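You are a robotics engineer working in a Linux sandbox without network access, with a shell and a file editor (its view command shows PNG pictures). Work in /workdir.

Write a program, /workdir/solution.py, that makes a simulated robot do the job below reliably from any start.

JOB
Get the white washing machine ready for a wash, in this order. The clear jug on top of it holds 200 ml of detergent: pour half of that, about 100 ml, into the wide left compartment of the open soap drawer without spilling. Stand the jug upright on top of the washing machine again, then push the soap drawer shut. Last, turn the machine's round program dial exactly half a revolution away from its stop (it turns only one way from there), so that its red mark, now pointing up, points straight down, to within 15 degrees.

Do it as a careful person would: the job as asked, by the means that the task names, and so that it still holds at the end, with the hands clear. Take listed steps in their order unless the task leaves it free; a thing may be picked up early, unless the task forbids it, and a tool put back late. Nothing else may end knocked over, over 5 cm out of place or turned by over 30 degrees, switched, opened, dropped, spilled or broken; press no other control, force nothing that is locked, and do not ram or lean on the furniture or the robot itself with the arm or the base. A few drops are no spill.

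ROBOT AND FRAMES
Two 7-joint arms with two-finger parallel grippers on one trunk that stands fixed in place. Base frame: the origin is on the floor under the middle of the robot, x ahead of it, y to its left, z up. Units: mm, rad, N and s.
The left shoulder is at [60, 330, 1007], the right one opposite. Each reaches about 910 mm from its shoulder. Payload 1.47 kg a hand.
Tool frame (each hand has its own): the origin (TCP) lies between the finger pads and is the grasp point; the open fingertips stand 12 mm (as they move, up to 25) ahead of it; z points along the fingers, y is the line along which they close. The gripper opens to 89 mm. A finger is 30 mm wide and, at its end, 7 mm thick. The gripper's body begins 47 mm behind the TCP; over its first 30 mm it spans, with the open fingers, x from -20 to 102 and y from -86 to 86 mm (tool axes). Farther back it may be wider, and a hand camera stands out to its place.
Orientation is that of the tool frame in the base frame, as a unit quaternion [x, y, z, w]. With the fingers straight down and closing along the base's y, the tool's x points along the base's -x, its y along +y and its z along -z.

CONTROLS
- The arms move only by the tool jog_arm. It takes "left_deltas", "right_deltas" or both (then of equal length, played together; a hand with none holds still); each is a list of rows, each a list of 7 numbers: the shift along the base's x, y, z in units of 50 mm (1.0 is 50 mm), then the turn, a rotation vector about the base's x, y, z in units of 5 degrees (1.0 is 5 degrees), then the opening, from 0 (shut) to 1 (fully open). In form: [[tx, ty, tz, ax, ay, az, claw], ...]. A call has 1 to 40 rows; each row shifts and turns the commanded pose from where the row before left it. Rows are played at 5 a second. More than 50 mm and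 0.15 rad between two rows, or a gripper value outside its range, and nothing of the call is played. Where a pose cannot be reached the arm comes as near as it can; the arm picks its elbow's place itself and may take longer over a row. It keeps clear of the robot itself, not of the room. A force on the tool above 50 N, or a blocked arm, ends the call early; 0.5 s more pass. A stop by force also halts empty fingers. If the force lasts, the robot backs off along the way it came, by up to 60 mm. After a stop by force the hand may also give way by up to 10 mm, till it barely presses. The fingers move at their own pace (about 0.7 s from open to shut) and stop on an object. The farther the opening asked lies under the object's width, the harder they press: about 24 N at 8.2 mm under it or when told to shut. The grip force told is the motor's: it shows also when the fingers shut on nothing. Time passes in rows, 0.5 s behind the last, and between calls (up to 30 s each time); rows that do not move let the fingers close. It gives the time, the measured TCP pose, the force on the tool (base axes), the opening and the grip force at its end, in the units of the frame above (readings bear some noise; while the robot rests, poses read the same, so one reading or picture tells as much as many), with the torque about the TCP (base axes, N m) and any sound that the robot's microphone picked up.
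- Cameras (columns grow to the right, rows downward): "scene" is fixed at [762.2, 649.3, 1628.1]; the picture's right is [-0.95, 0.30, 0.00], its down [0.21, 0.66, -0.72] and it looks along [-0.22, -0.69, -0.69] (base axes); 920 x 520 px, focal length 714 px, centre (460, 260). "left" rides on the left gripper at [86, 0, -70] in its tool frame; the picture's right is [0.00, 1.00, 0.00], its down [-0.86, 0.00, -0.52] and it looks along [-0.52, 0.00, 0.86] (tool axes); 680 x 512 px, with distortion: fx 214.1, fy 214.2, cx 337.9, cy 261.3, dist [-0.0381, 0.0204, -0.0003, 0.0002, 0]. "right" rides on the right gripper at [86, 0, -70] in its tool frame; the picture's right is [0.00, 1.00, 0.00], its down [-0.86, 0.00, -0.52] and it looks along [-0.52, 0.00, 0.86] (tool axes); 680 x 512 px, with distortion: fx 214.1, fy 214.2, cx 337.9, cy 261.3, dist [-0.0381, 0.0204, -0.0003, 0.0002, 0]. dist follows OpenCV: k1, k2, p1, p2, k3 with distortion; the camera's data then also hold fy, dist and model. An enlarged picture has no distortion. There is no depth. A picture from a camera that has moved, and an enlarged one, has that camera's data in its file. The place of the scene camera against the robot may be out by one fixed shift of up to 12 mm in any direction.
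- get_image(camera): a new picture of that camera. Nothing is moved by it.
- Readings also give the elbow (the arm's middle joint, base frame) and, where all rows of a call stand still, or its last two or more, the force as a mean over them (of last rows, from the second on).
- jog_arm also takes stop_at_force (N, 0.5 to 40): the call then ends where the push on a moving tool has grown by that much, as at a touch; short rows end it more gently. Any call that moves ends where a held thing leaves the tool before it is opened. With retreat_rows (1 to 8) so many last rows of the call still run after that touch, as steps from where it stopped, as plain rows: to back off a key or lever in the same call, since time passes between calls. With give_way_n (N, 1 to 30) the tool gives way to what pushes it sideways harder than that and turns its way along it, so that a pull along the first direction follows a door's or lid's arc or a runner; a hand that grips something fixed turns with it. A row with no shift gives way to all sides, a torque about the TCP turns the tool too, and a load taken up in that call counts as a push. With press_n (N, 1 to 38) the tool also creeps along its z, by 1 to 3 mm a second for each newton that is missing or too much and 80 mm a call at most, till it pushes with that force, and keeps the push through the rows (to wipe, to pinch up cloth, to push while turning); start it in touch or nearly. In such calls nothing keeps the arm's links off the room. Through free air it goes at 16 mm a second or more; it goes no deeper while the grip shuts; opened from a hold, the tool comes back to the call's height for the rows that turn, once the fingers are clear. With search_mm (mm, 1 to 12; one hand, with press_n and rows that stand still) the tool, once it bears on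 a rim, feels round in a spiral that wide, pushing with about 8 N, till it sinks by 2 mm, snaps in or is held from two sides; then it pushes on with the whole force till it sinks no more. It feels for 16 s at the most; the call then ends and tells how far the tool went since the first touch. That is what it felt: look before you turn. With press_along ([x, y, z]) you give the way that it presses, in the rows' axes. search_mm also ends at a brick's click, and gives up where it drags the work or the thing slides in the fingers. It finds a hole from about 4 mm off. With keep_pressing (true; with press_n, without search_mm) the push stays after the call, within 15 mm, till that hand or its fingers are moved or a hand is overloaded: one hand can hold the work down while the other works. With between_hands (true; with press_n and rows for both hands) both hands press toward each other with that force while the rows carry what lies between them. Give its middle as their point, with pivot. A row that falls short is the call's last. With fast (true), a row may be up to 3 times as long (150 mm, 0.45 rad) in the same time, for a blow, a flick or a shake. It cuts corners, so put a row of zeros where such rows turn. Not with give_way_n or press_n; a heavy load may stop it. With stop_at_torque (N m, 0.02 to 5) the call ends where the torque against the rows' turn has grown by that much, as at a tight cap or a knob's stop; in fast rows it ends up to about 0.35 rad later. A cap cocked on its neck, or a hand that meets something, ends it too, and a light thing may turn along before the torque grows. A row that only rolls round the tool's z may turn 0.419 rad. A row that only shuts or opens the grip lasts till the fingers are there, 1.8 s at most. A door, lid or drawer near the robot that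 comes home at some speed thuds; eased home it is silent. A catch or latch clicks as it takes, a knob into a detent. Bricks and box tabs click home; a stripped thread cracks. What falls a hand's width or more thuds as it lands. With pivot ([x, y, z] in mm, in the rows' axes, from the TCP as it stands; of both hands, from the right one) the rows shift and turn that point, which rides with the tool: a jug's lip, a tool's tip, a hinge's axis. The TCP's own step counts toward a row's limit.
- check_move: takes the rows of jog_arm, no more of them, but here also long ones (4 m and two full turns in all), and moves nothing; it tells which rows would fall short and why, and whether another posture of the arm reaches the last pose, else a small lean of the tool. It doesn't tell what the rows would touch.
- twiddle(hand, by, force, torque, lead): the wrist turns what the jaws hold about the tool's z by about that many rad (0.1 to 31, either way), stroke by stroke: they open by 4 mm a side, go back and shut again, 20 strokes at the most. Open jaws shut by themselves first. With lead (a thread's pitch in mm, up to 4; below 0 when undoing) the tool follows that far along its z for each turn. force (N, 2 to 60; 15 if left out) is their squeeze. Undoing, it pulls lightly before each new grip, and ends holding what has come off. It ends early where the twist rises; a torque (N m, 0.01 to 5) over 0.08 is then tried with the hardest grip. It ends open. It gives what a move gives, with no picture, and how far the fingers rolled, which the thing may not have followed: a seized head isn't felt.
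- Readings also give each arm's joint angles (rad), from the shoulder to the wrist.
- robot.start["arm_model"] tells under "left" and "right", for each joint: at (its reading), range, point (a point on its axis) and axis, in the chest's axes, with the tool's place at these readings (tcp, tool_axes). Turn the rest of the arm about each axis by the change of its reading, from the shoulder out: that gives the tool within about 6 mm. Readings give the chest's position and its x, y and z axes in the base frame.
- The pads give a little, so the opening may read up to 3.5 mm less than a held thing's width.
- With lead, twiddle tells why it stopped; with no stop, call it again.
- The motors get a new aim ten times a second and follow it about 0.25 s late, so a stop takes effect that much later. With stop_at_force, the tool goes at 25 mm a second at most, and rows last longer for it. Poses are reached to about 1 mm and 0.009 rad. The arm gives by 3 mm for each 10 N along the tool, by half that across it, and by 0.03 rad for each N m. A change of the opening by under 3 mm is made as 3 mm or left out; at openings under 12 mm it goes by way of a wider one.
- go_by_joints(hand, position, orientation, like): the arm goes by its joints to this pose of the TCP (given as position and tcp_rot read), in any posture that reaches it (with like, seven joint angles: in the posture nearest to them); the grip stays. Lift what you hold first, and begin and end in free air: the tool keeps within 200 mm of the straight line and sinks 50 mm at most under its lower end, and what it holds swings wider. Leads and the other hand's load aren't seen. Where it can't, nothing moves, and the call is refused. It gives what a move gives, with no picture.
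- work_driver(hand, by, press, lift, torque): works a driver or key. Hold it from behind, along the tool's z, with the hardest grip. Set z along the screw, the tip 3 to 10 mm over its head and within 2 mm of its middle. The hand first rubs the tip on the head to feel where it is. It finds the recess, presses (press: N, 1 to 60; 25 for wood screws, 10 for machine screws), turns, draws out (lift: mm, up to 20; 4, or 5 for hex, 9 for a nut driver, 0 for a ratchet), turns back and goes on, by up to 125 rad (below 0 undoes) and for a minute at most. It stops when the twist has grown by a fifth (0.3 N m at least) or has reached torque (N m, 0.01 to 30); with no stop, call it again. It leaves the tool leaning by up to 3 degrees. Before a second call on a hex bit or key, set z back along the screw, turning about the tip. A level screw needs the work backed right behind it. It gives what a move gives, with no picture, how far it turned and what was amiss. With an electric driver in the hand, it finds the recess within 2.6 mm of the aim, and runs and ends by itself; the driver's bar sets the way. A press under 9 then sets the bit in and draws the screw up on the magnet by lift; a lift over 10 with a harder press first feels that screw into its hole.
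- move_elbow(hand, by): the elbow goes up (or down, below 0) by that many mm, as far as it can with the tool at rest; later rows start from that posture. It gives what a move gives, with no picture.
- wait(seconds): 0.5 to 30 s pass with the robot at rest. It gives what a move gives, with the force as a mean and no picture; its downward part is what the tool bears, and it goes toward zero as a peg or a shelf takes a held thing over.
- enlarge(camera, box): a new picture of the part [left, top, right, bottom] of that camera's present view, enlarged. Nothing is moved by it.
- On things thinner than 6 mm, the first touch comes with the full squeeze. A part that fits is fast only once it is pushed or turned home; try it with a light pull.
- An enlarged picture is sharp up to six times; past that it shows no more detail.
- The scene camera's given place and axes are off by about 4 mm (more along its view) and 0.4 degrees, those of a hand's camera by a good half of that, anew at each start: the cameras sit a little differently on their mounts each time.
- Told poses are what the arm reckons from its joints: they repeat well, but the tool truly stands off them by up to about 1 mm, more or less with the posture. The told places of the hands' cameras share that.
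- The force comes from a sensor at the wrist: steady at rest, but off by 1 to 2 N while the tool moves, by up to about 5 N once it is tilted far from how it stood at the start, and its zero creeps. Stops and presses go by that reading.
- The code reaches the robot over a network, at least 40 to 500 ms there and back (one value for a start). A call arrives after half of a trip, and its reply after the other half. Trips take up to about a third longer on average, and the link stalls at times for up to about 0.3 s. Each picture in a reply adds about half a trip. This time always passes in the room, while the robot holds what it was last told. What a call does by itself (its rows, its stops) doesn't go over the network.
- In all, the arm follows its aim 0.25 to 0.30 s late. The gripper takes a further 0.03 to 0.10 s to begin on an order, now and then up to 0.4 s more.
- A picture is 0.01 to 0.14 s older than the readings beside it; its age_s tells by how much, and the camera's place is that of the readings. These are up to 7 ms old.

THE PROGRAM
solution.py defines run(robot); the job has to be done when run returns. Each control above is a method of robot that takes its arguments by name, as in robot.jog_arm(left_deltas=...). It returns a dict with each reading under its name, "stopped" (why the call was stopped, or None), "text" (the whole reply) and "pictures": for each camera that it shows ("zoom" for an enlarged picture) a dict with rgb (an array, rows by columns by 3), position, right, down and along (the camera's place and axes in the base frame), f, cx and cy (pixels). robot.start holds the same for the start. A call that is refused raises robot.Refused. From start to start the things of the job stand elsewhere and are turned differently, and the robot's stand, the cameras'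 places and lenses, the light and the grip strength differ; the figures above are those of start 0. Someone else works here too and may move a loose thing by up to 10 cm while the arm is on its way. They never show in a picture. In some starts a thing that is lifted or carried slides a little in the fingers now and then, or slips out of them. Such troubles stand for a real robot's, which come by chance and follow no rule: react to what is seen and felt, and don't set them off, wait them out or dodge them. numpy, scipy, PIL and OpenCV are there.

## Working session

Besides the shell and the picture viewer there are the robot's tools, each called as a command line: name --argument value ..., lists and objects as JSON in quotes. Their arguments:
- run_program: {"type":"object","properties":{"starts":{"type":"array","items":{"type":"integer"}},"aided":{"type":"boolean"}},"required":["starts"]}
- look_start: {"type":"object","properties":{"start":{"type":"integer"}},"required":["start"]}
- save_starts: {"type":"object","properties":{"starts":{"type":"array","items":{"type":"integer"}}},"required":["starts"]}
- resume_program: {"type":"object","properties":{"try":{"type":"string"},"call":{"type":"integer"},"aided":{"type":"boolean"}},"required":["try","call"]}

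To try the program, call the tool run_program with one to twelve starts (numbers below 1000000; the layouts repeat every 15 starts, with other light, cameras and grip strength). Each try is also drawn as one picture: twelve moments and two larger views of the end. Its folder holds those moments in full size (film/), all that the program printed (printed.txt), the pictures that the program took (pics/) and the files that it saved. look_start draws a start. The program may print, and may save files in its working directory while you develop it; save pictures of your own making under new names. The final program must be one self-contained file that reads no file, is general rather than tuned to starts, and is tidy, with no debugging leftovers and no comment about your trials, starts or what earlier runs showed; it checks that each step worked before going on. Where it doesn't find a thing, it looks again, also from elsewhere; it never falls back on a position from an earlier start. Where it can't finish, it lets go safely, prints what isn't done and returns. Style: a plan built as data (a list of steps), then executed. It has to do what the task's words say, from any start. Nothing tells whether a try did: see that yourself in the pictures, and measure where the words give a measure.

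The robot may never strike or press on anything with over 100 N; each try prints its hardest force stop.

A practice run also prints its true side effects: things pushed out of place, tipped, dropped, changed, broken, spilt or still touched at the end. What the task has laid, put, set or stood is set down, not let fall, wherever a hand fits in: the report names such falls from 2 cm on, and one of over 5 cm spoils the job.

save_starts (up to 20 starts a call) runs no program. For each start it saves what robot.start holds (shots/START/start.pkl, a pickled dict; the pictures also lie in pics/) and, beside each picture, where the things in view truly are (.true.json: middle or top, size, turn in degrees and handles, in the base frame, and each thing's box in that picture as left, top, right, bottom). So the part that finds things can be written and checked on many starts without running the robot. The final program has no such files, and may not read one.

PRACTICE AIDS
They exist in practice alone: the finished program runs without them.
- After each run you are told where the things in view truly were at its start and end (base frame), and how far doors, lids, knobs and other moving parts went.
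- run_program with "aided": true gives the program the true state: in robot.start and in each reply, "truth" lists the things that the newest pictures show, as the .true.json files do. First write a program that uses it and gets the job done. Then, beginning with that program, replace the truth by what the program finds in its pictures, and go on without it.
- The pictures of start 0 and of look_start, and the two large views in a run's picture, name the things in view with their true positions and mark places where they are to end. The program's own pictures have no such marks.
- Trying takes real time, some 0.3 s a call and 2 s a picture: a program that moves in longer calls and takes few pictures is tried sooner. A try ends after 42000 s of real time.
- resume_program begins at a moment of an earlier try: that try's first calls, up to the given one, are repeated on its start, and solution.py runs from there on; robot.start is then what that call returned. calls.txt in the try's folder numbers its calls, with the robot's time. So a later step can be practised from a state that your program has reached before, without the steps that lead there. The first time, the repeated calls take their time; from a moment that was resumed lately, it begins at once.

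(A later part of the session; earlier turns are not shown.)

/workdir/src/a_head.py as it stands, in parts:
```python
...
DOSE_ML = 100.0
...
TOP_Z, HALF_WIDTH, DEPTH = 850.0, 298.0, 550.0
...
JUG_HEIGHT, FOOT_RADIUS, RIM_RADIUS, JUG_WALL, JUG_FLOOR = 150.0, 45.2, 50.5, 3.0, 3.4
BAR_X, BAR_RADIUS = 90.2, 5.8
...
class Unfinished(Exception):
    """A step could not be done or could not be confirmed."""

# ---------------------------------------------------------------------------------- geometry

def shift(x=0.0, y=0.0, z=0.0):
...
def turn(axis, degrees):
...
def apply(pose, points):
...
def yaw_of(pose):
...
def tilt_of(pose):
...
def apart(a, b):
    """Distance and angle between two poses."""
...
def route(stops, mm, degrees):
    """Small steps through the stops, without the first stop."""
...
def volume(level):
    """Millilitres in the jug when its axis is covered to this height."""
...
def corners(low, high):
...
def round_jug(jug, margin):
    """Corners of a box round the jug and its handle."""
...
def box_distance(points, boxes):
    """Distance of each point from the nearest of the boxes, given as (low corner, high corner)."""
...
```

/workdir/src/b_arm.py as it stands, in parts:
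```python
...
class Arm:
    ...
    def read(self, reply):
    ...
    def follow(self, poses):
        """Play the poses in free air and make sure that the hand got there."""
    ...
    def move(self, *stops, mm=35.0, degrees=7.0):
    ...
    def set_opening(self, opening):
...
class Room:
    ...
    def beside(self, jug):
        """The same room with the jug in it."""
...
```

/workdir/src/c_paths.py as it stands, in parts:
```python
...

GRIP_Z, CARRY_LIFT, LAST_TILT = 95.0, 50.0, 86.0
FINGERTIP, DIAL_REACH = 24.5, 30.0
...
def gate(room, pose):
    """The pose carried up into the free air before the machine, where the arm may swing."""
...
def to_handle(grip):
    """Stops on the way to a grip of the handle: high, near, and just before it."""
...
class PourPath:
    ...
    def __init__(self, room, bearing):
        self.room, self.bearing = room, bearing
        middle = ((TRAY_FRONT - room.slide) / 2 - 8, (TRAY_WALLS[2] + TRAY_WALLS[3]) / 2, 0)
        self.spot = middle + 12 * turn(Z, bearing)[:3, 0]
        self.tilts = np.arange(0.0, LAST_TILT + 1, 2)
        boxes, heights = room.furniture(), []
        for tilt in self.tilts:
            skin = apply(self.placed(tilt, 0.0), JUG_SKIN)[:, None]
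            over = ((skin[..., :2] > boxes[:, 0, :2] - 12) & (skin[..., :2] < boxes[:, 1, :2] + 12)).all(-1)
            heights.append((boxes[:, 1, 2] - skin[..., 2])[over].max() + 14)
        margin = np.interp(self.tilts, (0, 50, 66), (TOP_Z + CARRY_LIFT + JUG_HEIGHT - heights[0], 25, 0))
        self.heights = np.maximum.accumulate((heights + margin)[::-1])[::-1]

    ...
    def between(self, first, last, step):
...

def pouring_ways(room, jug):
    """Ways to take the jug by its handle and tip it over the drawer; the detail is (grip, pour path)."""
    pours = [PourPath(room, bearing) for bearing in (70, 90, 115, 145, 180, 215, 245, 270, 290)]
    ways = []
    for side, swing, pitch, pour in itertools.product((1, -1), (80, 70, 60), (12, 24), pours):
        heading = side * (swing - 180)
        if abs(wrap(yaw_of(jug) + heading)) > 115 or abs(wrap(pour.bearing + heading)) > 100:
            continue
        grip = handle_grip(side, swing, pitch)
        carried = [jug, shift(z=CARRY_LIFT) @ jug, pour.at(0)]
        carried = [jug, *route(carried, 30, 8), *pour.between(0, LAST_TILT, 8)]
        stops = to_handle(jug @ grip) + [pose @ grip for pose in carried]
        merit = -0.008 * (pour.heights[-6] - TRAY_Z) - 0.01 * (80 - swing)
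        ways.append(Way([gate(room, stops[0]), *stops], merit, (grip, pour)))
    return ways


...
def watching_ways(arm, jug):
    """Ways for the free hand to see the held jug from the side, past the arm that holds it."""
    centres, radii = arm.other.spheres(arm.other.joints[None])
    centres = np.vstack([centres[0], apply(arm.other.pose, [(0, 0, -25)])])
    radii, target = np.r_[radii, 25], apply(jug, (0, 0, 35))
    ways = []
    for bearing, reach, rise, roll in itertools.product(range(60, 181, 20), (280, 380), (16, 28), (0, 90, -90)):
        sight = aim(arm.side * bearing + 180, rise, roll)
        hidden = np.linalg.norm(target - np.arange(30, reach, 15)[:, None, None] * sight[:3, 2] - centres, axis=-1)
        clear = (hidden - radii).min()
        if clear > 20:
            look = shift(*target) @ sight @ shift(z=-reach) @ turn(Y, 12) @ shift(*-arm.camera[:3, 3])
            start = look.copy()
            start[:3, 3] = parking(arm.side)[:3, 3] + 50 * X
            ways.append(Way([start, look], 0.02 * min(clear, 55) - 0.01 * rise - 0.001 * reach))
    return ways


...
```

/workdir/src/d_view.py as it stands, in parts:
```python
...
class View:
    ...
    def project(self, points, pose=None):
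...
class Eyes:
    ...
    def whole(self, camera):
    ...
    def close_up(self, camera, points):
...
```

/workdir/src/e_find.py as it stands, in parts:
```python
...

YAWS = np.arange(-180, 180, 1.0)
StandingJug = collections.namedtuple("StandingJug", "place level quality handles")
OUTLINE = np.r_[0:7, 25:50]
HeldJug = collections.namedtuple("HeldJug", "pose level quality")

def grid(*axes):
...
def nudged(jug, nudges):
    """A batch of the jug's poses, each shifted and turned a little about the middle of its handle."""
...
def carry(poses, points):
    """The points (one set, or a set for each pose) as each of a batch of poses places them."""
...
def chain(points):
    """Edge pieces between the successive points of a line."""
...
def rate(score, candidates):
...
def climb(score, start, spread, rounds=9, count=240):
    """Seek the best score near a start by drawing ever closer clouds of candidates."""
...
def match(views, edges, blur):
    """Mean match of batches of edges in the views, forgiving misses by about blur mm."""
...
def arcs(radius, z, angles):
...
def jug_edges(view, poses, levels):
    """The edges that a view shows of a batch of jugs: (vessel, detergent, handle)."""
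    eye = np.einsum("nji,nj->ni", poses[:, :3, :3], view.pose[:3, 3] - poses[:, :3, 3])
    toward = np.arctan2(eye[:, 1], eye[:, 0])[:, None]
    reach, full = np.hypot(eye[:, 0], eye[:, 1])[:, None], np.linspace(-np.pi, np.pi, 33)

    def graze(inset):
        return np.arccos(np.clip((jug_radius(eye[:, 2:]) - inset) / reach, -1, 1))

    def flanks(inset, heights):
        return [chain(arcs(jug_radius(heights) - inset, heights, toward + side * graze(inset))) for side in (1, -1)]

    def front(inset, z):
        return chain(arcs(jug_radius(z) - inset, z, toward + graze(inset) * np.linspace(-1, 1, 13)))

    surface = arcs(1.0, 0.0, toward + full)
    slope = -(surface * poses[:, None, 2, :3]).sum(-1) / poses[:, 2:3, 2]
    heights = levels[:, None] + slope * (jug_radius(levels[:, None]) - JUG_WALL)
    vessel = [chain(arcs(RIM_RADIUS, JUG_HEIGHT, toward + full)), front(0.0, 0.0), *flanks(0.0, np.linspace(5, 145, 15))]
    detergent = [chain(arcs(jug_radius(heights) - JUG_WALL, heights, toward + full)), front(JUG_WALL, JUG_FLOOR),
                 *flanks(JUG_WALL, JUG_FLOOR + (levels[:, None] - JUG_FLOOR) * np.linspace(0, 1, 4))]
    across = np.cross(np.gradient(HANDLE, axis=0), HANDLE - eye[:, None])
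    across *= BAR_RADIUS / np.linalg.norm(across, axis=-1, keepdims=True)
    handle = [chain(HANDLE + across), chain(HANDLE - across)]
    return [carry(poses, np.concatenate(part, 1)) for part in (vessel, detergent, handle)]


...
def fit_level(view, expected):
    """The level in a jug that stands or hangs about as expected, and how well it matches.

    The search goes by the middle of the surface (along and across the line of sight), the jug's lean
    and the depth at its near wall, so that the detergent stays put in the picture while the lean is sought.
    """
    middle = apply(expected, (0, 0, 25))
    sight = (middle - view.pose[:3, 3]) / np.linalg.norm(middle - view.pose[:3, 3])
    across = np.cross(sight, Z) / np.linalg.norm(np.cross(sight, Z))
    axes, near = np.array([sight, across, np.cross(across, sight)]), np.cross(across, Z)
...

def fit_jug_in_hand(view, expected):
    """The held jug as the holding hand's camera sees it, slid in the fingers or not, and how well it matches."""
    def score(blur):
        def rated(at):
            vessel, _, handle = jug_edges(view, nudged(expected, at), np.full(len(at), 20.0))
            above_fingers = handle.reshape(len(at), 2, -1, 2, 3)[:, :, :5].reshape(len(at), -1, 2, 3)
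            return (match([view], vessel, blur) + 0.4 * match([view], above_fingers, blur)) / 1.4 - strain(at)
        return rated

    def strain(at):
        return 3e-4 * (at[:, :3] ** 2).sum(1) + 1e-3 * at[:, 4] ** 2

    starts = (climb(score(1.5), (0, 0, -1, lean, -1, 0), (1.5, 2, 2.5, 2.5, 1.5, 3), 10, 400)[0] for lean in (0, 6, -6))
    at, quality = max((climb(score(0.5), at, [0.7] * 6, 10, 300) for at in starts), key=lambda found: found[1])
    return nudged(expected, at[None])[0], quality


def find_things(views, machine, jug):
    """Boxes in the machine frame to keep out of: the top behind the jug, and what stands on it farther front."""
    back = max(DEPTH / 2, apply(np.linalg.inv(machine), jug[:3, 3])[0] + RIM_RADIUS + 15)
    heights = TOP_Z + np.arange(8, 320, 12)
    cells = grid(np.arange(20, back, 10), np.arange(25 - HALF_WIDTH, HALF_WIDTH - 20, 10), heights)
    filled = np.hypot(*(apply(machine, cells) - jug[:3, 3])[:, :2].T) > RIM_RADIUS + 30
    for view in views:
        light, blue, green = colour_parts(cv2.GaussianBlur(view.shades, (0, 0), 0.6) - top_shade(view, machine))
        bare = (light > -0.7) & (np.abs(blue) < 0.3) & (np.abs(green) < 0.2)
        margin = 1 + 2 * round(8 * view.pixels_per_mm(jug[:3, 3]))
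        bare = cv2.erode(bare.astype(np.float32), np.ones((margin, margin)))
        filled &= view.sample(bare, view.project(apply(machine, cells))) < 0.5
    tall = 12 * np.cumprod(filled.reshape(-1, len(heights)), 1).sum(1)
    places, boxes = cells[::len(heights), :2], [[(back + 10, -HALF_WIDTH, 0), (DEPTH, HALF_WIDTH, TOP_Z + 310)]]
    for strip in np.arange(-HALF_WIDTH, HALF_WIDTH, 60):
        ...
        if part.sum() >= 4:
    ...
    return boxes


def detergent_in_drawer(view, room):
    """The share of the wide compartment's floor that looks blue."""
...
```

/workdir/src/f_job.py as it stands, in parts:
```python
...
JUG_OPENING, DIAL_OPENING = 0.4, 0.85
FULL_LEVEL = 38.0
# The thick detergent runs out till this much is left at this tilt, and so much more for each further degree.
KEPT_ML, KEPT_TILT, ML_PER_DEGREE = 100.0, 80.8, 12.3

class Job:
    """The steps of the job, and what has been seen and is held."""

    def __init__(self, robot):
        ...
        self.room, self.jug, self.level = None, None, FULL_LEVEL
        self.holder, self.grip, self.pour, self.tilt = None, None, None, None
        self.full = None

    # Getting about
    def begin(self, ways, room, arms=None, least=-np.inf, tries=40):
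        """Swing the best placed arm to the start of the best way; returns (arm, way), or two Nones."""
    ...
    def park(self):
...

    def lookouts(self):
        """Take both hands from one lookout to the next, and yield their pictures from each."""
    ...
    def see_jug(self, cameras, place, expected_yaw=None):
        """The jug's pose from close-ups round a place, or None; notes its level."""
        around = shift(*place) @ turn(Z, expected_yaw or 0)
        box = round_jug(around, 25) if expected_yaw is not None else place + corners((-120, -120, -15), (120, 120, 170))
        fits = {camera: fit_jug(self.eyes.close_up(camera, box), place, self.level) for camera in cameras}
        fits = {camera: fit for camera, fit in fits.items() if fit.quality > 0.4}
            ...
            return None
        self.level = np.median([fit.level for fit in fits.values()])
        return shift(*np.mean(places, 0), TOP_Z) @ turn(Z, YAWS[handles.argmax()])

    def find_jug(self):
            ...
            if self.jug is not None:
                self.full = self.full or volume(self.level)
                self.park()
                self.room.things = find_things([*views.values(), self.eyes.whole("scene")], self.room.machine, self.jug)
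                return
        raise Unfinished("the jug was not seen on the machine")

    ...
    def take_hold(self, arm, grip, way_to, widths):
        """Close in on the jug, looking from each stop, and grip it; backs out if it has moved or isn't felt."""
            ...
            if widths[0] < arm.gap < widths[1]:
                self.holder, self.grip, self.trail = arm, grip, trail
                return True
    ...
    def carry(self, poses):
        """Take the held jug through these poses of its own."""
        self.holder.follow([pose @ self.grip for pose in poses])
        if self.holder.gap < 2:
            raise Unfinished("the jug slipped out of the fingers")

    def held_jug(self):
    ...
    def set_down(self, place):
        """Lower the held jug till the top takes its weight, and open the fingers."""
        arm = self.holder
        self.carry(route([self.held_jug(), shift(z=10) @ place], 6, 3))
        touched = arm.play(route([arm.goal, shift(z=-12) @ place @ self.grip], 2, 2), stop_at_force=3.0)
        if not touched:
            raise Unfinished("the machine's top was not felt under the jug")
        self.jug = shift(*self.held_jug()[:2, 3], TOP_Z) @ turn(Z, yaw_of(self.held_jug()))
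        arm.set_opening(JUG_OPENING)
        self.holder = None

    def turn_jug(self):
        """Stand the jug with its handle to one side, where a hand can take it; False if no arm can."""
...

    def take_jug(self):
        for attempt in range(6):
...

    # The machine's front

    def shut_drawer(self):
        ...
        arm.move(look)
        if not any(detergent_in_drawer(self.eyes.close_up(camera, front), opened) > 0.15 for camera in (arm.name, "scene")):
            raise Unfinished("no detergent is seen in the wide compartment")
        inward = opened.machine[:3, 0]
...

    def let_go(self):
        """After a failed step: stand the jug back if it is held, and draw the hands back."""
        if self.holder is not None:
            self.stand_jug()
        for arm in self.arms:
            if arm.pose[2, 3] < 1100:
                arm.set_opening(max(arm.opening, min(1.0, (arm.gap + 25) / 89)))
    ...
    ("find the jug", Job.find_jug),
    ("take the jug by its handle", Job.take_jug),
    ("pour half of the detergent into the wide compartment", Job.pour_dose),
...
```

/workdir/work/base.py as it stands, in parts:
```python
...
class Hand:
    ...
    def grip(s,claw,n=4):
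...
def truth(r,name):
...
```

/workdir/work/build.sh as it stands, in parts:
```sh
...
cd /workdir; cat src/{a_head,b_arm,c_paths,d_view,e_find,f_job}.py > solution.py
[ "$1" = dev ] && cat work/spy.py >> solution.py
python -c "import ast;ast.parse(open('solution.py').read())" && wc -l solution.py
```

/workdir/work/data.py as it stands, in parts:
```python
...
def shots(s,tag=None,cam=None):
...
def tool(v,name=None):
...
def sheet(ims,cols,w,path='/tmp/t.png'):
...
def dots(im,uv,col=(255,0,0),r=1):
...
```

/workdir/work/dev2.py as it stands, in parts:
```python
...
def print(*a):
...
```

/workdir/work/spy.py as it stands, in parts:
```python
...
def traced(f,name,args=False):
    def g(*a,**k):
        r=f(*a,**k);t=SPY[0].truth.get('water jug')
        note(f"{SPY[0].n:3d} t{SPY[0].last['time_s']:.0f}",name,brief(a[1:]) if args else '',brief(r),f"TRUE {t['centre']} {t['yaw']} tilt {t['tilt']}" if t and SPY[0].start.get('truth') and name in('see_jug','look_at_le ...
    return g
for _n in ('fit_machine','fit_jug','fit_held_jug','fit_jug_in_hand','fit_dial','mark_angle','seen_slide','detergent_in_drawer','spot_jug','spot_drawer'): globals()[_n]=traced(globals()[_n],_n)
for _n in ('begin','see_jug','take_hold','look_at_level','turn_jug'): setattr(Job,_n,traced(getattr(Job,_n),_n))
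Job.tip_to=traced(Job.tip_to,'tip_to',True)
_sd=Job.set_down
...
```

View /tmp/t.png

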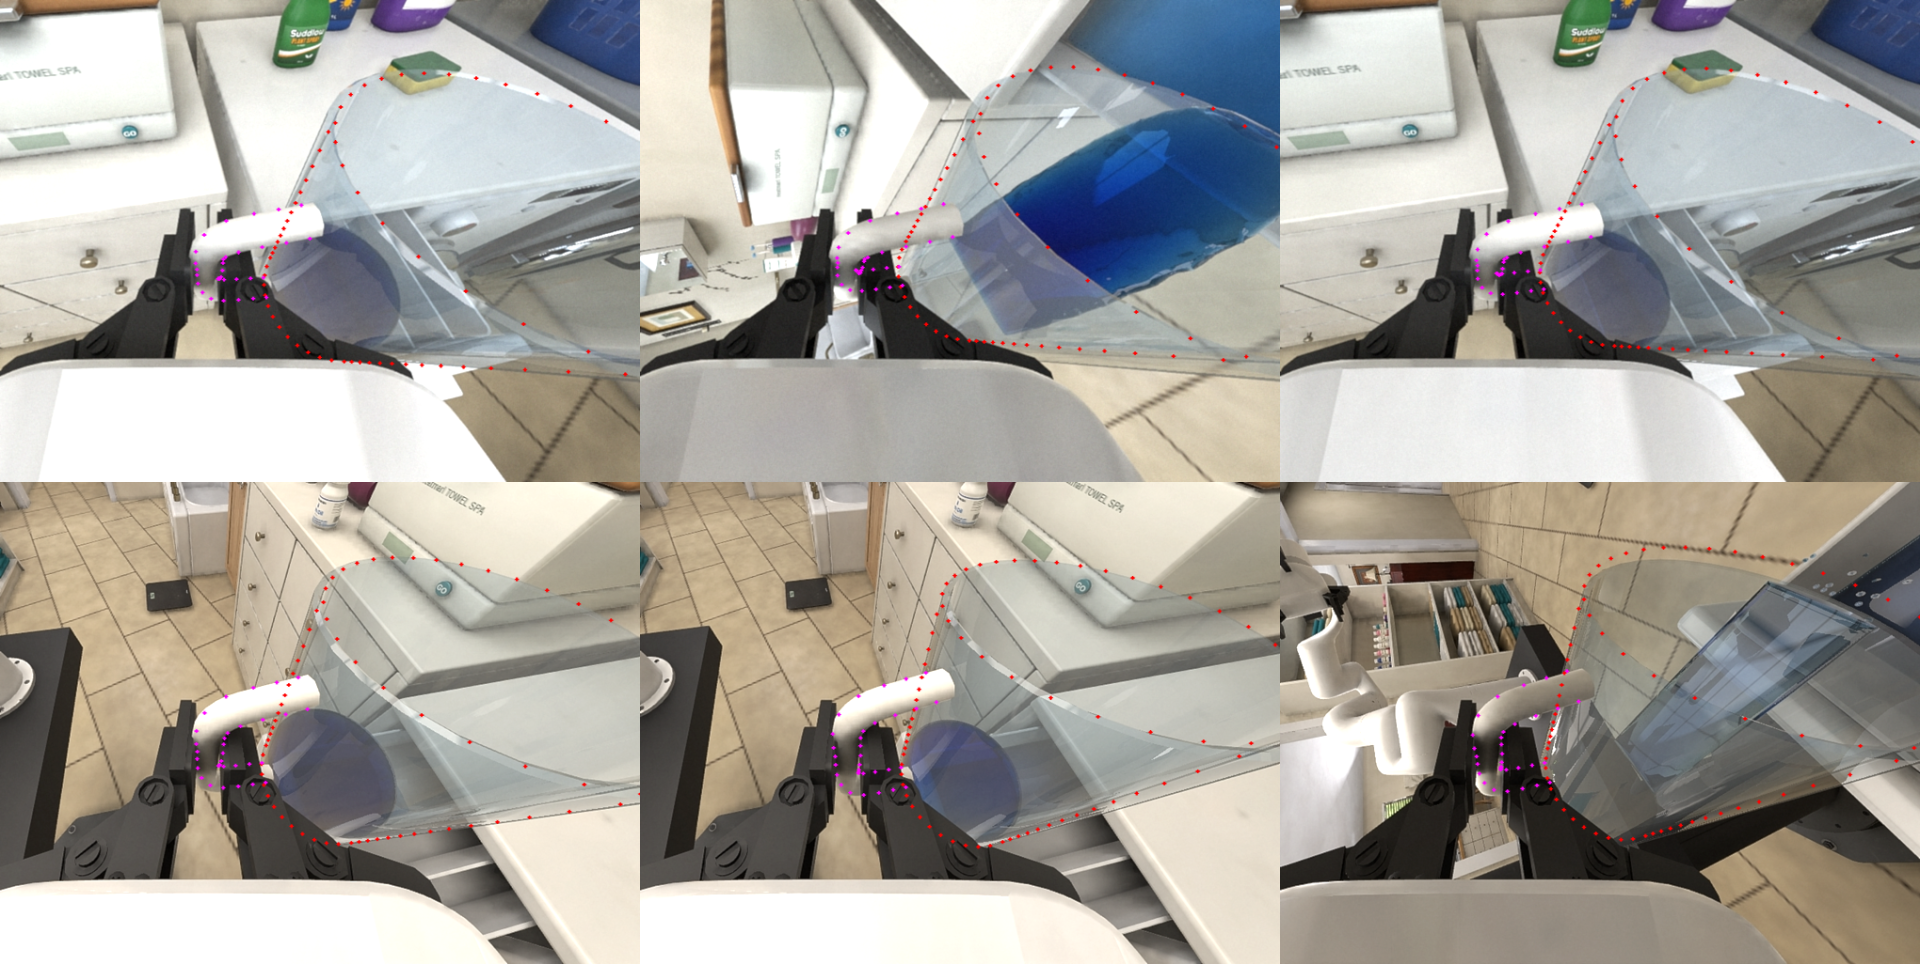

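```bash
cd /workdir; python - <<'E'
p='src/e_find.py';s=open(p).read()
s=s.replace('''"""The edges that a view shows of a batch of jugs: (vessel, detergent, handle)."""''','''"""The edges that a view shows of a batch of jugs: (vessel, detergent, handle, inner wall)."""''')
s=s.replace('''    return [carry(poses, np.concatenate(part, 1)) for part in (vessel, detergent, handle)]''','''    inner = [chain(arcs(RIM_RADIUS - JUG_WALL, JUG_HEIGHT, toward + full)), *flanks(JUG_WALL, np.linspace(45, 145, 11))]
    return [carry(poses, np.concatenate(part, 1)) for part in (vessel, detergent, handle, inner)]''')
a=s.index('def fit_jug_in_hand');b=s.index('def find_things')
s=s[:a]+'''def fit_jug_in_hand(view, expected, level):
    """The upright jug as the holding hand's camera sees it, slid in the fingers or not, and how well it matches."""
    def score(blur):
        def rated(at):
            vessel, detergent, handle, inner = jug_edges(view, nudged(expected, at), level + at[:, 6])
            above_fingers = handle.reshape(len(at), 2, -1, 2, 3)[:, :, :5].reshape(len(at), -1, 2, 3)
            parts = ((vessel, W[0]), (detergent[:, :32], W[1]), (above_fingers, W[2]), (inner, W[3]))
            strain = at ** 2 @ (3e-4, 3e-4, 3e-4, 0, 1e-3, 0, 1e-3)
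            return sum(weight * match([view], edges, blur) for edges, weight in parts)/sum(W) - strain
        return rated

    candidates = grid([0], (-2, 0, 2), (-4, -2, 0, 2), np.arange(-14, 15, 1.5), np.arange(-4, 3, 1.5), np.arange(-12, 13, 1.5), [0])
    starts = candidates[np.argsort(-rate(score(1.2), candidates))[:6]]
    found = [climb(score(0.6), at, (1, 1, 1, 1, 0.8, 1, 1), 8, 160) for at in starts]
    at, quality = climb(score(0.35), max(found, key=lambda one: one[1])[0], [0.4] * 7)
    return nudged(expected, at[None])[0], quality
W=(1,0.6,0.3,0.5)

'''+s[b:]
open(p,'w').write(s)
E
cat > work/t_hand.py <<'E'
exec(open('/workdir/work/data.py').read())
ML={'020_start1':[200,155,125,98,76,76],'020_start0':[200,140,82,55,38,38],'016_start0':[32],'016_start7':[112],'019_start1':[92]}
from scipy.optimize import brentq
ims=[];W=eval(sys.argv[1])
for r in sys.argv[2:]:
  o=[]
  V=[v for v in shots('/workdir/runs/'+r,('look','stand_jug')) if v.cam==v.e['extra']['holder']]
  for v,ml in zip(V,ML[r]):
    e=v.e['extra'];L=brentq(lambda l:volume(l)-ml,3,80)
    t0=time.time()
    J=tool(v)@np.linalg.inv(e['grip']);P,q=fit_jug_in_hand(v,J,L)
    tw=np.degrees(Rotation.from_matrix((np.linalg.inv(J)@P)[:3,:3]).as_rotvec());d=apply(np.linalg.inv(J)@P,(BAR_X,0,GRIP_Z))-(BAR_X,0,GRIP_Z)
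    o.append(f"q{q:.2f} {tw.round(1)} d{d.round(0)} {tilt_of(P):.1f}/{v.truth.get('water jug',{}).get('tilt')}")
    im=np.clip(v.rgb*1.2,0,255).astype(np.uint8)
    E=jug_edges(v,P[None],np.array([L]))
    for k,c in zip(E,((255,0,0),(0,255,0),(255,0,255),(255,160,0))): dots(im,v.project(k.mean(-2)),c,1.2)
    ims.append(im)
  print(r,f'{time.time()-t0:.1f}s',' | '.join(o))
sheet([ims[i] for i in (1,7,9,13) if i<len(ims)],2,680)
E
for W in "(1,0.6,0.3,0.0)" "(1,0.6,0.3,0.5)"; do python work/t_hand.py "$W" 020_start1 020_start0 016_start0 016_start7 019_start1; done
```

```text
020_start1 2.0s q0.40 [ 0.8 -1.2  0.1] d[2. 1. 1.] 1.4/1 | q0.41 [ 0.4 -1.9 -1. ] d[-0. -0. -0.] 1.8/1 | q0.40 [ 0.3 -1.3 -1.5] d[-2. -1. -1.] 1.6/1 | q0.39 [ 0.5 -0.8 -0.3] d[-2. -1. -3.] 0.7/1 | q0.41 [-0.3 -1.4 -0.6] d[-0. -0.  1.] 1.4/1 | q0.43 [-0.7 -1.3 -1.3] d[-0. -1. -0.] 1.4/1
020_start0 2.0s q0.47 [ 5.1 -2.8  3.1] d[2. 0. 1.] 5.8/6 | q0.52 [ 4.8 -1.5  2.8] d[ 3. -1. -1.] 5.0/6 | q0.46 [ 8.8 -2.3  6.1] d[ 2. -1. -3.] 9.2/9 | q0.46 [ 8.7 -2.3  6.3] d[ 2. -1. -3.] 9.3/9 | q0.42 [ 8.6 -2.5  6.1] d[ 2. -1. -3.] 9.0/9 | q0.50 [ 8.6 -3.4  6.4] d[ 2. -0. -1.] 8.8/9
016_start0 1.9s q0.51 [ 1.5 -2.2  4.2] d[ 2. -2. -1.] 2.5/3
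016_start7 1.9s q0.48 [-0.8 -0.2  3.4] d[-1. -1.  1.] 1.1/1
019_start1 1.9s q0.42 [ 0.6 -0.2  0.2] d[-0. -0. -2.] 0.9/1
020_start1 1.9s q0.39 [ 0.3 -0.3 -0.6] d[ 1. -0. -1.] 0.5/1 | q0.38 [-0.1 -0.5 -0.6] d[ 2. -0. -1.] 0.7/1 | q0.37 [-0.2 -0.3 -1.9] d[-1. -2. -3.] 0.6/1 | q0.40 [-0.3 -0.5 -0.5] d[ 2. -1. -1.] 0.7/1 | q0.39 [ 0.  -0.2 -0.4] d[ 1. -0. -1.] 0.2/1 | q0.40 [ 0.  -0.1 -0.3] d[ 2. -0. -2.] 0.1/1
020_start0 1.9s q0.41 [ 5.1 -2.8  3.1] d[2. 0. 1.] 5.8/6 | q0.46 [ 4.7 -1.6  2.7] d[ 3. -1. -1.] 4.9/6 | q0.42 [ 7.9 -2.5  5.3] d[ 3. -1. -2.] 8.5/9 | q0.40 [ 8.7 -2.3  6.2] d[ 2. -1. -3.] 9.3/9 | q0.42 [ 7.9 -2.6  5.1] d[ 3. -1. -2.] 8.4/9 | q0.46 [ 8.  -2.7  4.9] d[ 3. -1. -2.] 8.0/9
016_start0 1.9s q0.45 [ 1.7 -2.1  4.6] d[ 2. -1. -2.] 2.6/3
016_start7 2.0s q0.45 [-0.6  1.1  3.3] d[ 0. -2. -1.] 1.3/1
019_start1 2.1s q0.38 [-0.  -0.2 -0.7] d[ 2. -0. -2.] 0.2/1
```

```bash
cd /workdir; cat work/t_watch.py; ls work shots | head -70 | tr '\n' ' '
```

```text
exec(open('/workdir/work/data.py').read())
class Rb: start=pickle.load(open('/workdir/shots/0/start.pkl','rb'))
arms=[Arm(Rb,'left'),Arm(Rb,'right')];arms[0].other,arms[1].other=arms[1],arms[0]
PK=np.array([-1.1,-0.88,0.07,2.12,0.06,1.89,0.53])
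def put(a,q): a.joints=q;a.pose=a.forward(q[None])[0][0]
for k in eval(sys.argv[1]):
    x,y,yaw,xf,ym=LAY[k]
    for a in arms: put(a,PK)
    room=Room(shift(xf,ym),160,[[(max(285,x-xf+75),-298,0),(550,298,1160)],[(180,-110,0),(275,2,905)]])
    jug=shift(x,y,850)@turn(Z,yaw);t=time.time()
    W=pouring_ways(room,jug);R=[(*r,a) for a in arms if W and (r:=a.best_start(W,room,40))]
    if not R: print(k,'none');continue
    sc,w,q,a=max(R,key=lambda r:r[0]);grip,pour=w.detail;t1=time.time()-t
    n=len(pour.between(0,LAST_TILT,8));q=a.foresee(np.array(route([w.stops[0],*w.stops[:-n]],30,8))[None],q[None],room)[0][0];put(a,q)
    t=time.time();V=watching_ways(a.other,pour.at(0));r=a.other.best_start(V,room.beside(pour.at(0)),20) if V else None
    if r:
        cam=r[1].stops[1]@a.other.camera;d=cam[:3,3]-apply(pour.at(0),(0,0,35));put(a.other,r[2])
        ok=a.can_follow([p@grip for p in pour.between(0,LAST_TILT,8)],room)
        print(k,a.name,round(sc,2),pour.bearing,round(t1,1),'watch',len(V),round(r[0],2),round(r[1].merit,2),'bearing',round(np.degrees(np.arctan2(d[1],d[0]))),'dist',round(np.linalg.norm(d)),'rise',round(np.degrees(np.arcsin(d[2]/np.linalg.norm(d)))),'up',r[1].stops[1][:3,0].round(1),ok,round(time.time()-t,1))
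    else: print(k,a.name,round(sc,2),pour.bearing,'no watch',len(V))
shots: 0 1 10 11 12 13 14 2 3 4 5 6 7 8 9  work: base.py build.sh cal_drawer.py cal_jug.py col.py data.py dev2.py dev_aided.py dial_plan.py dial_plan2.py dial_plan3.py dial_plan4.py exp_base.py ikfit.py kin.py lib.py m1.py m2.py m3.py m4.py ov0.png ov1.png ov2.png overview.py plan2.py plan_test.py reach.py spy.py t.png t_dial.py t_hand.py t_held.py t_jug.py t_level.py t_machine.py t_near.py t_rest.py t_roll.py t_things.py t_watch.py tile.py v1.py v2.py v3.py x1.py x2.py 
```

```bash
cd /workdir; python - <<'E'
def sub(p,pairs):
    s=open(p).read()
    for a,b in pairs:
        assert s.count(a)==1,(p,a,s.count(a));s=s.replace(a,b)
    open(p,'w').write(s)
def cut(p,a,b,new):
    s=open(p).read();i=s.index(a);j=s.index(b,i);open(p,'w').write(s[:i]+new+s[j:])
sub('src/a_head.py',[('''# ---------------------------------------------------------------------------------- geometry''','''class Slipped(Unfinished):
    """The jug is no longer between the fingers."""


# ---------------------------------------------------------------------------------- geometry''')])
sub('src/e_find.py',[
('''            parts = ((vessel, W[0]), (detergent[:, :32], W[1]), (above_fingers, W[2]), (inner, W[3]))
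''','''            parts = (vessel, 0.46), (detergent[:, SURFACE], 0.28), (above_fingers, 0.14), (inner, 0.12)
'''),
("for edges, weight in parts)/sum(W) - strain","for edges, weight in parts) - strain"),
("W=(1,0.6,0.3,0.5)\n","\n"),
("""    candidates = grid([0], (-2, 0, 2), (-4, -2, 0, 2), np.arange(-14, 15, 1.5), np.arange(-4, 3, 1.5), np.arange(-12, 13, 1.5), [0])
""","""    twists = np.arange(-13.5, 14, 1.5)
    candidates = grid([0], (-2, 0, 2), (-4, -2, 0, 2), twists, np.arange(-4, 3, 1.5), twists, [0])
"""),
("OUTLINE = np.r_[0:7, 25:50]\n",""),
("YAWS = np.arange(-180, 180, 1.0)\n","YAWS = np.arange(-180, 180, 1.0)\n# Which of the detergent's edge pieces go round its surface, and which round its outline.\nSURFACE, OUTLINE = np.r_[0:32], np.r_[0:7, 25:50]\n"),
('"""The level in a jug that stands or hangs about as expected, and how well it matches.','"""A jug that hangs about as expected, seen from outside: its pose, its level, and how well they match.'),
])
sub('src/c_paths.py',[
("GRIP_Z, CARRY_LIFT, LAST_TILT = 95.0, 50.0, 86.0","GRIP_Z, LOW_LIFT, HIGH_LIFT = 95.0, 25.0, 95.0\nLAST_TILT, ROCK = 84.0, 7.0"),
("TOP_Z + CARRY_LIFT + JUG_HEIGHT - heights[0]","TOP_Z + HIGH_LIFT + JUG_HEIGHT - heights[0]"),
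('''def pouring_ways(room, jug):''','''def rocked(jug, grip):
    """The tipped jug rolled a little about its own axis, so that the hand rises."""
    return jug @ turn(Z, ROCK * np.sign(grip[1, 2]))


def lifted(room, jug, toward):
    """The standing jug raised just enough to be carried straight to another pose."""
    track = apply(np.linalg.inv(room.machine), np.linspace(jug[:3, 3], toward[:3, 3], 30))
    tops = [box[1, 2] for box in np.array(room.things)
            if box_distance(track[:, :2], box[None, :, :2]).min() < RIM_RADIUS + 5]
    return shift(z=min(max([TOP_Z, *tops]) - TOP_Z + LOW_LIFT, HIGH_LIFT)) @ jug


def pouring_ways(room, jug):'''),
('''        carried = [jug, shift(z=CARRY_LIFT) @ jug, pour.at(0)]
        carried = [jug, *route(carried, 30, 8), *pour.between(0, LAST_TILT, 8)]
''','''        carried = [jug, *route([jug, lifted(room, jug, pour.at(0)), pour.at(0)], 30, 8),
                   *pour.between(0, LAST_TILT, 8), rocked(pour.at(LAST_TILT), grip)]
'''),
("pour.heights[-6]","pour.heights[-5]"),
('past the arm that holds it."""','past the other arm; the detail is the bearing."""'),
("apply(jug, (0, 0, 35))","apply(jug, (0, 0, 25))"),
("(280, 380), (16, 28), (0, 90, -90))","(260, 340), (6, 12, 36), (0, 90, -90))"),
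("0.02 * min(clear, 55) - 0.01 * rise - 0.001 * reach))","0.02 * min(clear, 55) - 0.01 * rise - 0.001 * reach, bearing))"),
])
J='src/f_job.py'
cut(J,"# The thick detergent runs out","\n\nclass Job",'''# What the jug keeps when tipped this far and rocked, and how much more runs out for each further degree.
KEPT_ML, KEPT_TILT, ML_PER_DEGREE = 100.0, 80.0, 12.5
# The first pour aims so far short of the dose; a dose that lacks less than the second figure is enough.
AIM_SHORT_ML, NEAR_ENOUGH_ML = 8.0, 8.0
''')
sub(J,[
("""        self.holder, self.grip, self.pour, self.tilt = None, None, None, None
        self.full = None
""","""        self.holder, self.grip, self.pour, self.tilt = None, None, None, 0.0
"""),
('''    def lookouts(self):''','''    def withdraw(self, arm):
        """Open the fingers a little and draw the hand back along them into the free air."""
        arm.set_opening(max(arm.opening, JUG_OPENING, min(1.0, (arm.gap + 25) / 89)))
        back = arm.goal @ shift(z=-70)
        arm.move(back, gate(self.room, back), mm=15)

    def lookouts(self):'''),
('''"""The jug's pose from close-ups round a place, or None; notes its level."""
        around = shift(*place) @ turn(Z, expected_yaw or 0)
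        box = round_jug(around, 25) if expected_yaw is not None else place + corners((-120, -120, -15), (120, 120, 170))
''','''"""The standing jug's pose from close-ups round a place, or None."""
        if expected_yaw is None:
            box = place + corners((-120, -120, -15), (120, 120, 170))
        else:
            box = round_jug(shift(*place) @ turn(Z, expected_yaw), 25)
'''),
("        self.level = np.median([fit.level for fit in fits.values()])\n",""),
("""                self.full = self.full or volume(self.level)
                self.park()
                self.room.things = find_things([*views.values(), self.eyes.whole("scene")], self.room.machine, self.jug)
""","""                self.park()
                views["scene"] = self.eyes.whole("scene")
                self.room.things = find_things(views.values(), self.room.machine, self.jug)
"""),
("the jug was not seen on the machine","the jug was not seen standing on the machine"),
("self.holder, self.grip, self.trail = arm, grip, trail","self.holder, self.grip = arm, grip"),
('''        self.holder.follow([pose @ self.grip for pose in poses])
        if self.holder.gap < 2:
            raise Unfinished("the jug slipped out of the fingers")
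''','''        arm = self.holder
        try:
            arm.follow([pose @ self.grip for pose in poses])
        finally:
            if arm.gap < 1.5:
                self.holder = None
                raise Slipped("the jug slipped out of the fingers")
'''),
])
cut(J,"    def take_jug(self):","    # The machine's front",'''    def fetch_jug(self, least):
        """Bring the jug by its handle over the drawer, or first turn it if that is hard; returns whether it is there."""
        ways = pouring_ways(self.room, self.jug)
        arm, way = self.begin(ways, self.room, least=least)
        if arm is None:
            if self.turn_jug():
                return False
            arm, way = self.begin(ways, self.room)
        if arm is None:
            raise Unfinished("no arm reaches the jug")
        grip, self.pour = way.detail
        if not self.take_hold(arm, grip, to_handle, (7, 16)):
            return False
        raised = lifted(self.room, self.jug, self.pour.at(0))
        self.carry(route([self.jug, raised], 8, 3) + route([raised, self.pour.at(0)], 15, 4))
        return True

    def take_jug(self):
        for attempt in range(6):
            try:
                if self.fetch_jug(0.15 if attempt < 3 else -np.inf):
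                    return
            except Slipped:
                self.clear_hands()
            self.park()
            self.find_jug()
        raise Unfinished("the jug's handle could not be gripped")

    def tip_to(self, tilt):
        """Tip the jug about its lip, slowly where the detergent runs."""
        bounds = (0, 58, 70, LAST_TILT)
        stretches = list(zip(bounds, bounds[1:], (2.5, 1.2, 0.5)))
        poses = []
        for low, high, step in stretches if tilt > self.tilt else stretches[::-1]:
            first, last = np.clip((self.tilt, tilt), low, high)
            if first != last:
                poses += self.pour.between(first, last, step if tilt > self.tilt else max(step, 1.2))
        try:
            self.carry(poses)
            self.tilt = tilt
        except Unfinished:
            self.tilt = tilt_of(self.held_jug()) if self.holder else 0.0
            raise

    def drain(self, tilt):
        """Tip the jug, rock it so that all that can run out at this tilt does, and right it again."""
        self.tip_to(tilt)
        tipped = self.pour.at(tilt)
        for first, last in itertools.permutations((tipped, rocked(tipped, self.grip))):
            self.carry(route([first, last], 10, 1.4))
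            self.robot.wait(seconds=3)
        self.tip_to(0.0)

    def level_readings(self):
        """Yield fits of the held jug: the scene camera's, then the free hand's from one side after another."""
        jug, watcher = self.held_jug(), self.holder.other
        yield fit_level(self.eyes.close_up("scene", round_jug(jug, 15)), jug)
        ways = watching_ways(watcher, jug)
        for _ in range(3):
            _, way = self.begin(ways, self.room.beside(jug), [watcher], tries=20)
            if way is None:
                return
            watcher.move(way.stops[1])
            view = self.eyes.close_up(watcher.name, round_jug(jug, 15))
            watcher.move(way.stops[0])
            yield fit_level(view, jug)
            ways = [other for other in ways if other.detail != way.detail]

    def measure(self):
        """What is in the held jug in ml, read till two views agree."""
        levels = []
        for fit in self.level_readings():
            if fit.quality > 0.36:
                if any(abs(fit.level - level) < 2 for level in levels):
                    self.level = fit.level
                    return volume(self.level)
                levels.append(fit.level)
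        if not levels:
            raise Unfinished("the level in the jug was not seen")
        self.level = np.median(levels)
        return volume(self.level)

    def follow_slide(self):
        """Look whether the upright jug has slid in the fingers; if so, take that for its grip and return True."""
        expected = self.held_jug()
        view = self.eyes.close_up(self.holder.name, round_jug(expected, 12))
        seen, quality = fit_jug_in_hand(view, expected, self.level)
        twist = np.linalg.inv(expected) @ seen @ turn(Y, SAG)
        twist[:3, 3] = 0
        if quality < 0.3 or apart(np.eye(4), twist)[1] < 3.0:
            return False
        bar = shift(BAR_X, 0, GRIP_Z)
        self.grip = bar @ np.linalg.inv(twist) @ np.linalg.inv(bar) @ self.grip
        return True

    def pour_dose(self):
        full = self.measure()
        self.follow_slide()
        by_rule = KEPT_TILT + (KEPT_ML - (full - DOSE_ML)) / ML_PER_DEGREE
        tilt, left = by_rule - AIM_SHORT_ML / ML_PER_DEGREE, full
        for _ in range(5):
            self.drain(min(tilt, LAST_TILT))
            left = self.measure()
            slid, missing = self.follow_slide(), DOSE_ML - (full - left)
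            if missing < NEAR_ENOUGH_ML:
                print(f"About {full - left:.0f} ml of {full:.0f} ml were poured.")
                return
            tilt += min((missing - 2) / ML_PER_DEGREE, 2.5)
            if slid:
                tilt = min(tilt, by_rule)
        raise Unfinished(f"only {full - left:.0f} ml came out of the jug")

    def put_jug_back(self):
        """Set the held jug down where it stood and draw the hand out of its handle."""
        arm = self.holder
        if self.tilt:
            self.tip_to(0.0)
        self.carry(route([self.held_jug(), lifted(self.room, self.jug, self.pour.at(0))], 15, 4))
        self.follow_slide()
        self.set_down(self.jug)
        high, near, before = to_handle(arm.goal)
        arm.move(before, near, mm=12)
        arm.move(high)

    def stand_jug(self):
        arm = self.holder
        try:
            self.put_jug_back()
            seen = self.see_jug([arm.name, "scene"], self.jug[:3, 3], yaw_of(self.jug))
            arm.move(gate(self.room, arm.goal))
        except Slipped:
            seen = None
            self.clear_hands()
        self.park()
        if seen is None:
            self.find_jug()
        else:
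            self.jug = seen

''')
cut(J,"    def let_go(self):","\n\nPLAN",'''    def let_go(self):
        """After a failed step: stand the jug back if it is held, and draw the hands back."""
        if self.holder is not None:
            self.put_jug_back()
        self.clear_hands()
''')
sub(J,[('''    def withdraw(self, arm):
        """Open the fingers a little and draw the hand back along them into the free air."""
        arm.set_opening(max(arm.opening, JUG_OPENING, min(1.0, (arm.gap + 25) / 89)))
        back = arm.goal @ shift(z=-70)
        arm.move(back, gate(self.room, back), mm=15)
''','''    def clear_hands(self):
        """Open each low hand a little and draw it back along its fingers into the free air."""
        for arm in self.arms:
            if arm.pose[2, 3] < 1120 and self.room is not None:
                arm.set_opening(max(arm.opening, JUG_OPENING, min(1.0, (arm.gap + 25) / 89)))
                back = arm.goal @ shift(z=-70)
                arm.move(back, gate(self.room, back), mm=15)
'''),
("FULL_LEVEL = 38.0\n","# The level of 200 ml in the jug, and how far the jug sags in the fingers.\nFULL_LEVEL, SAG = 38.0, 0.6\n"),
("""        if not any(detergent_in_drawer(self.eyes.close_up(camera, front), opened) > 0.15 for camera in (arm.name, "scene")):
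""","""        views = (self.eyes.close_up(camera, front) for camera in (arm.name, "scene"))
        if not any(detergent_in_drawer(view, opened) > 0.15 for view in views):
"""),
('("take the jug by its handle", Job.take_jug)','("bring the jug over the drawer", Job.take_jug)'),
])
sub('work/spy.py',[("'fit_held_jug'","'fit_level'"),("'look_at_level','turn_jug')","'measure','follow_slide','turn_jug')"),("Job.tip_to=traced(Job.tip_to,'tip_to',True)","Job.drain=traced(Job.drain,'drain',True)"),("('see_jug','look_at_level','fit_jug_in_hand')","('see_jug','measure','fit_jug_in_hand')")])
sub('work/t_watch.py',[("n=len(pour.between(0,LAST_TILT,8));","n=len(pour.between(0,LAST_TILT,8))+1;"),("(0,0,35)","(0,0,25)")])
E
work/build.sh dev; awk 'length>120{print FILENAME": "FNR}' src/*.py; python work/t_watch.py "range(15)"
```

```text
1385 solution.py
src/e_find.py: 144
src/f_job.py: 178
0 right 0.57 180 2.8 watch 120 1.7 0.78 bearing 80 dist 260 rise 6 up [1. 0. 0.] True 1.0
1 left 0.61 90 2.2 watch 126 1.69 0.78 bearing -80 dist 260 rise 6 up [ 1. -0.  0.] True 1.0
2 left 0.6 180 1.9 watch 96 1.68 0.78 bearing -60 dist 260 rise 6 up [1.  0.3 0. ] True 0.8
3 none
4 left 0.25 115 1.1 watch 99 1.68 0.78 bearing -60 dist 260 rise 6 up [1.  0.3 0. ] True 0.8
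5 right 0.57 180 2.6 watch 120 1.7 0.78 bearing 80 dist 260 rise 6 up [1. 0. 0.] True 0.9
6 right 0.57 180 2.7 watch 120 1.7 0.78 bearing 80 dist 260 rise 6 up [1. 0. 0.] True 0.9
7 left 0.6 180 2.3 watch 96 1.68 0.78 bearing -60 dist 260 rise 6 up [1.  0.3 0. ] True 0.8
8 right 0.47 270 2.0 watch 126 1.7 0.78 bearing 80 dist 260 rise 6 up [1. 0. 0.] True 1.0
9 left 0.55 90 2.0 watch 126 1.69 0.78 bearing -80 dist 260 rise 6 up [ 1. -0.  0.] True 1.1
10 left 0.6 90 1.9 watch 126 1.69 0.78 bearing -80 dist 260 rise 6 up [ 1. -0.  0.] True 1.0
11 left 0.55 180 1.9 watch 96 1.68 0.78 bearing -60 dist 260 rise 6 up [1.  0.3 0. ] True 0.8
12 right 0.41 245 1.8 watch 120 1.7 0.78 bearing 80 dist 260 rise 6 up [1. 0. 0.] True 1.0
13 right -0.09 290 1.4 watch 126 1.7 0.78 bearing 80 dist 260 rise 6 up [1. 0. 0.] True 1.0
14 left 0.6 180 2.1 watch 96 1.68 0.78 bearing -60 dist 260 rise 6 up [1.  0.3 0. ] True 0.8
```

```bash
cd /workdir; python - <<'E'
exec(open('/workdir/work/edit.py','a+').read()) if False else None
open('work/edit.py','w').write('''def sub(p,pairs):
    s=open(p).read()
    for a,b in pairs:
        assert s.count(a)==1,(p,a,s.count(a));s=s.replace(a,b)
    open(p,'w').write(s)
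def cut(p,a,b,new):
    s=open(p).read();i=s.index(a);j=s.index(b,i);open(p,'w').write(s[:i]+new+s[j:])
J='src/f_job.py';F='src/e_find.py';P='src/c_paths.py';A='src/b_arm.py';H='src/a_head.py';V='src/d_view.py'
''')
exec(open('work/edit.py').read())
sub(F,[("    vessel = [chain(arcs(RIM_RADIUS, JUG_HEIGHT, toward + full)), front(0.0, 0.0), *flanks(0.0, np.linspace(5, 145, 15))]","    vessel = [chain(arcs(RIM_RADIUS, JUG_HEIGHT, toward + full)), front(0.0, 0.0),\n              *flanks(0.0, np.linspace(5, 145, 15))]")])
sub(J,[("Bring the jug by its handle over the drawer, or first turn it if that is hard; returns whether it is there.","Bring the jug over the drawer by its handle, or turn it if that is hard; returns whether it is there."),
("""        for first, last in itertools.permutations((tipped, rocked(tipped, self.grip))):
            self.carry(route([first, last], 10, 1.4))
""","""        rolled = rocked(tipped, self.grip)
        for stops in ((tipped, rolled), (rolled, tipped)):
            self.carry(route(stops, 10, 1.4))
""")])
E
work/build.sh dev; cat > work/rep.sh <<'E'
#!/bin/bash
cd /workdir
for r in runs/$1_*; do echo "== $r"; grep -v "swing\|      F\|spot_\|fit_machine\|see_jug\|fit_jug \|begin\|fit_dial" $r/out.txt | sed -E 's/ +/ /g; s/stopped in row.*/STOP/' | cut -c1-${2:-125}; done
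E
chmod +x work/rep.sh
```

```text
1387 solution.py
```

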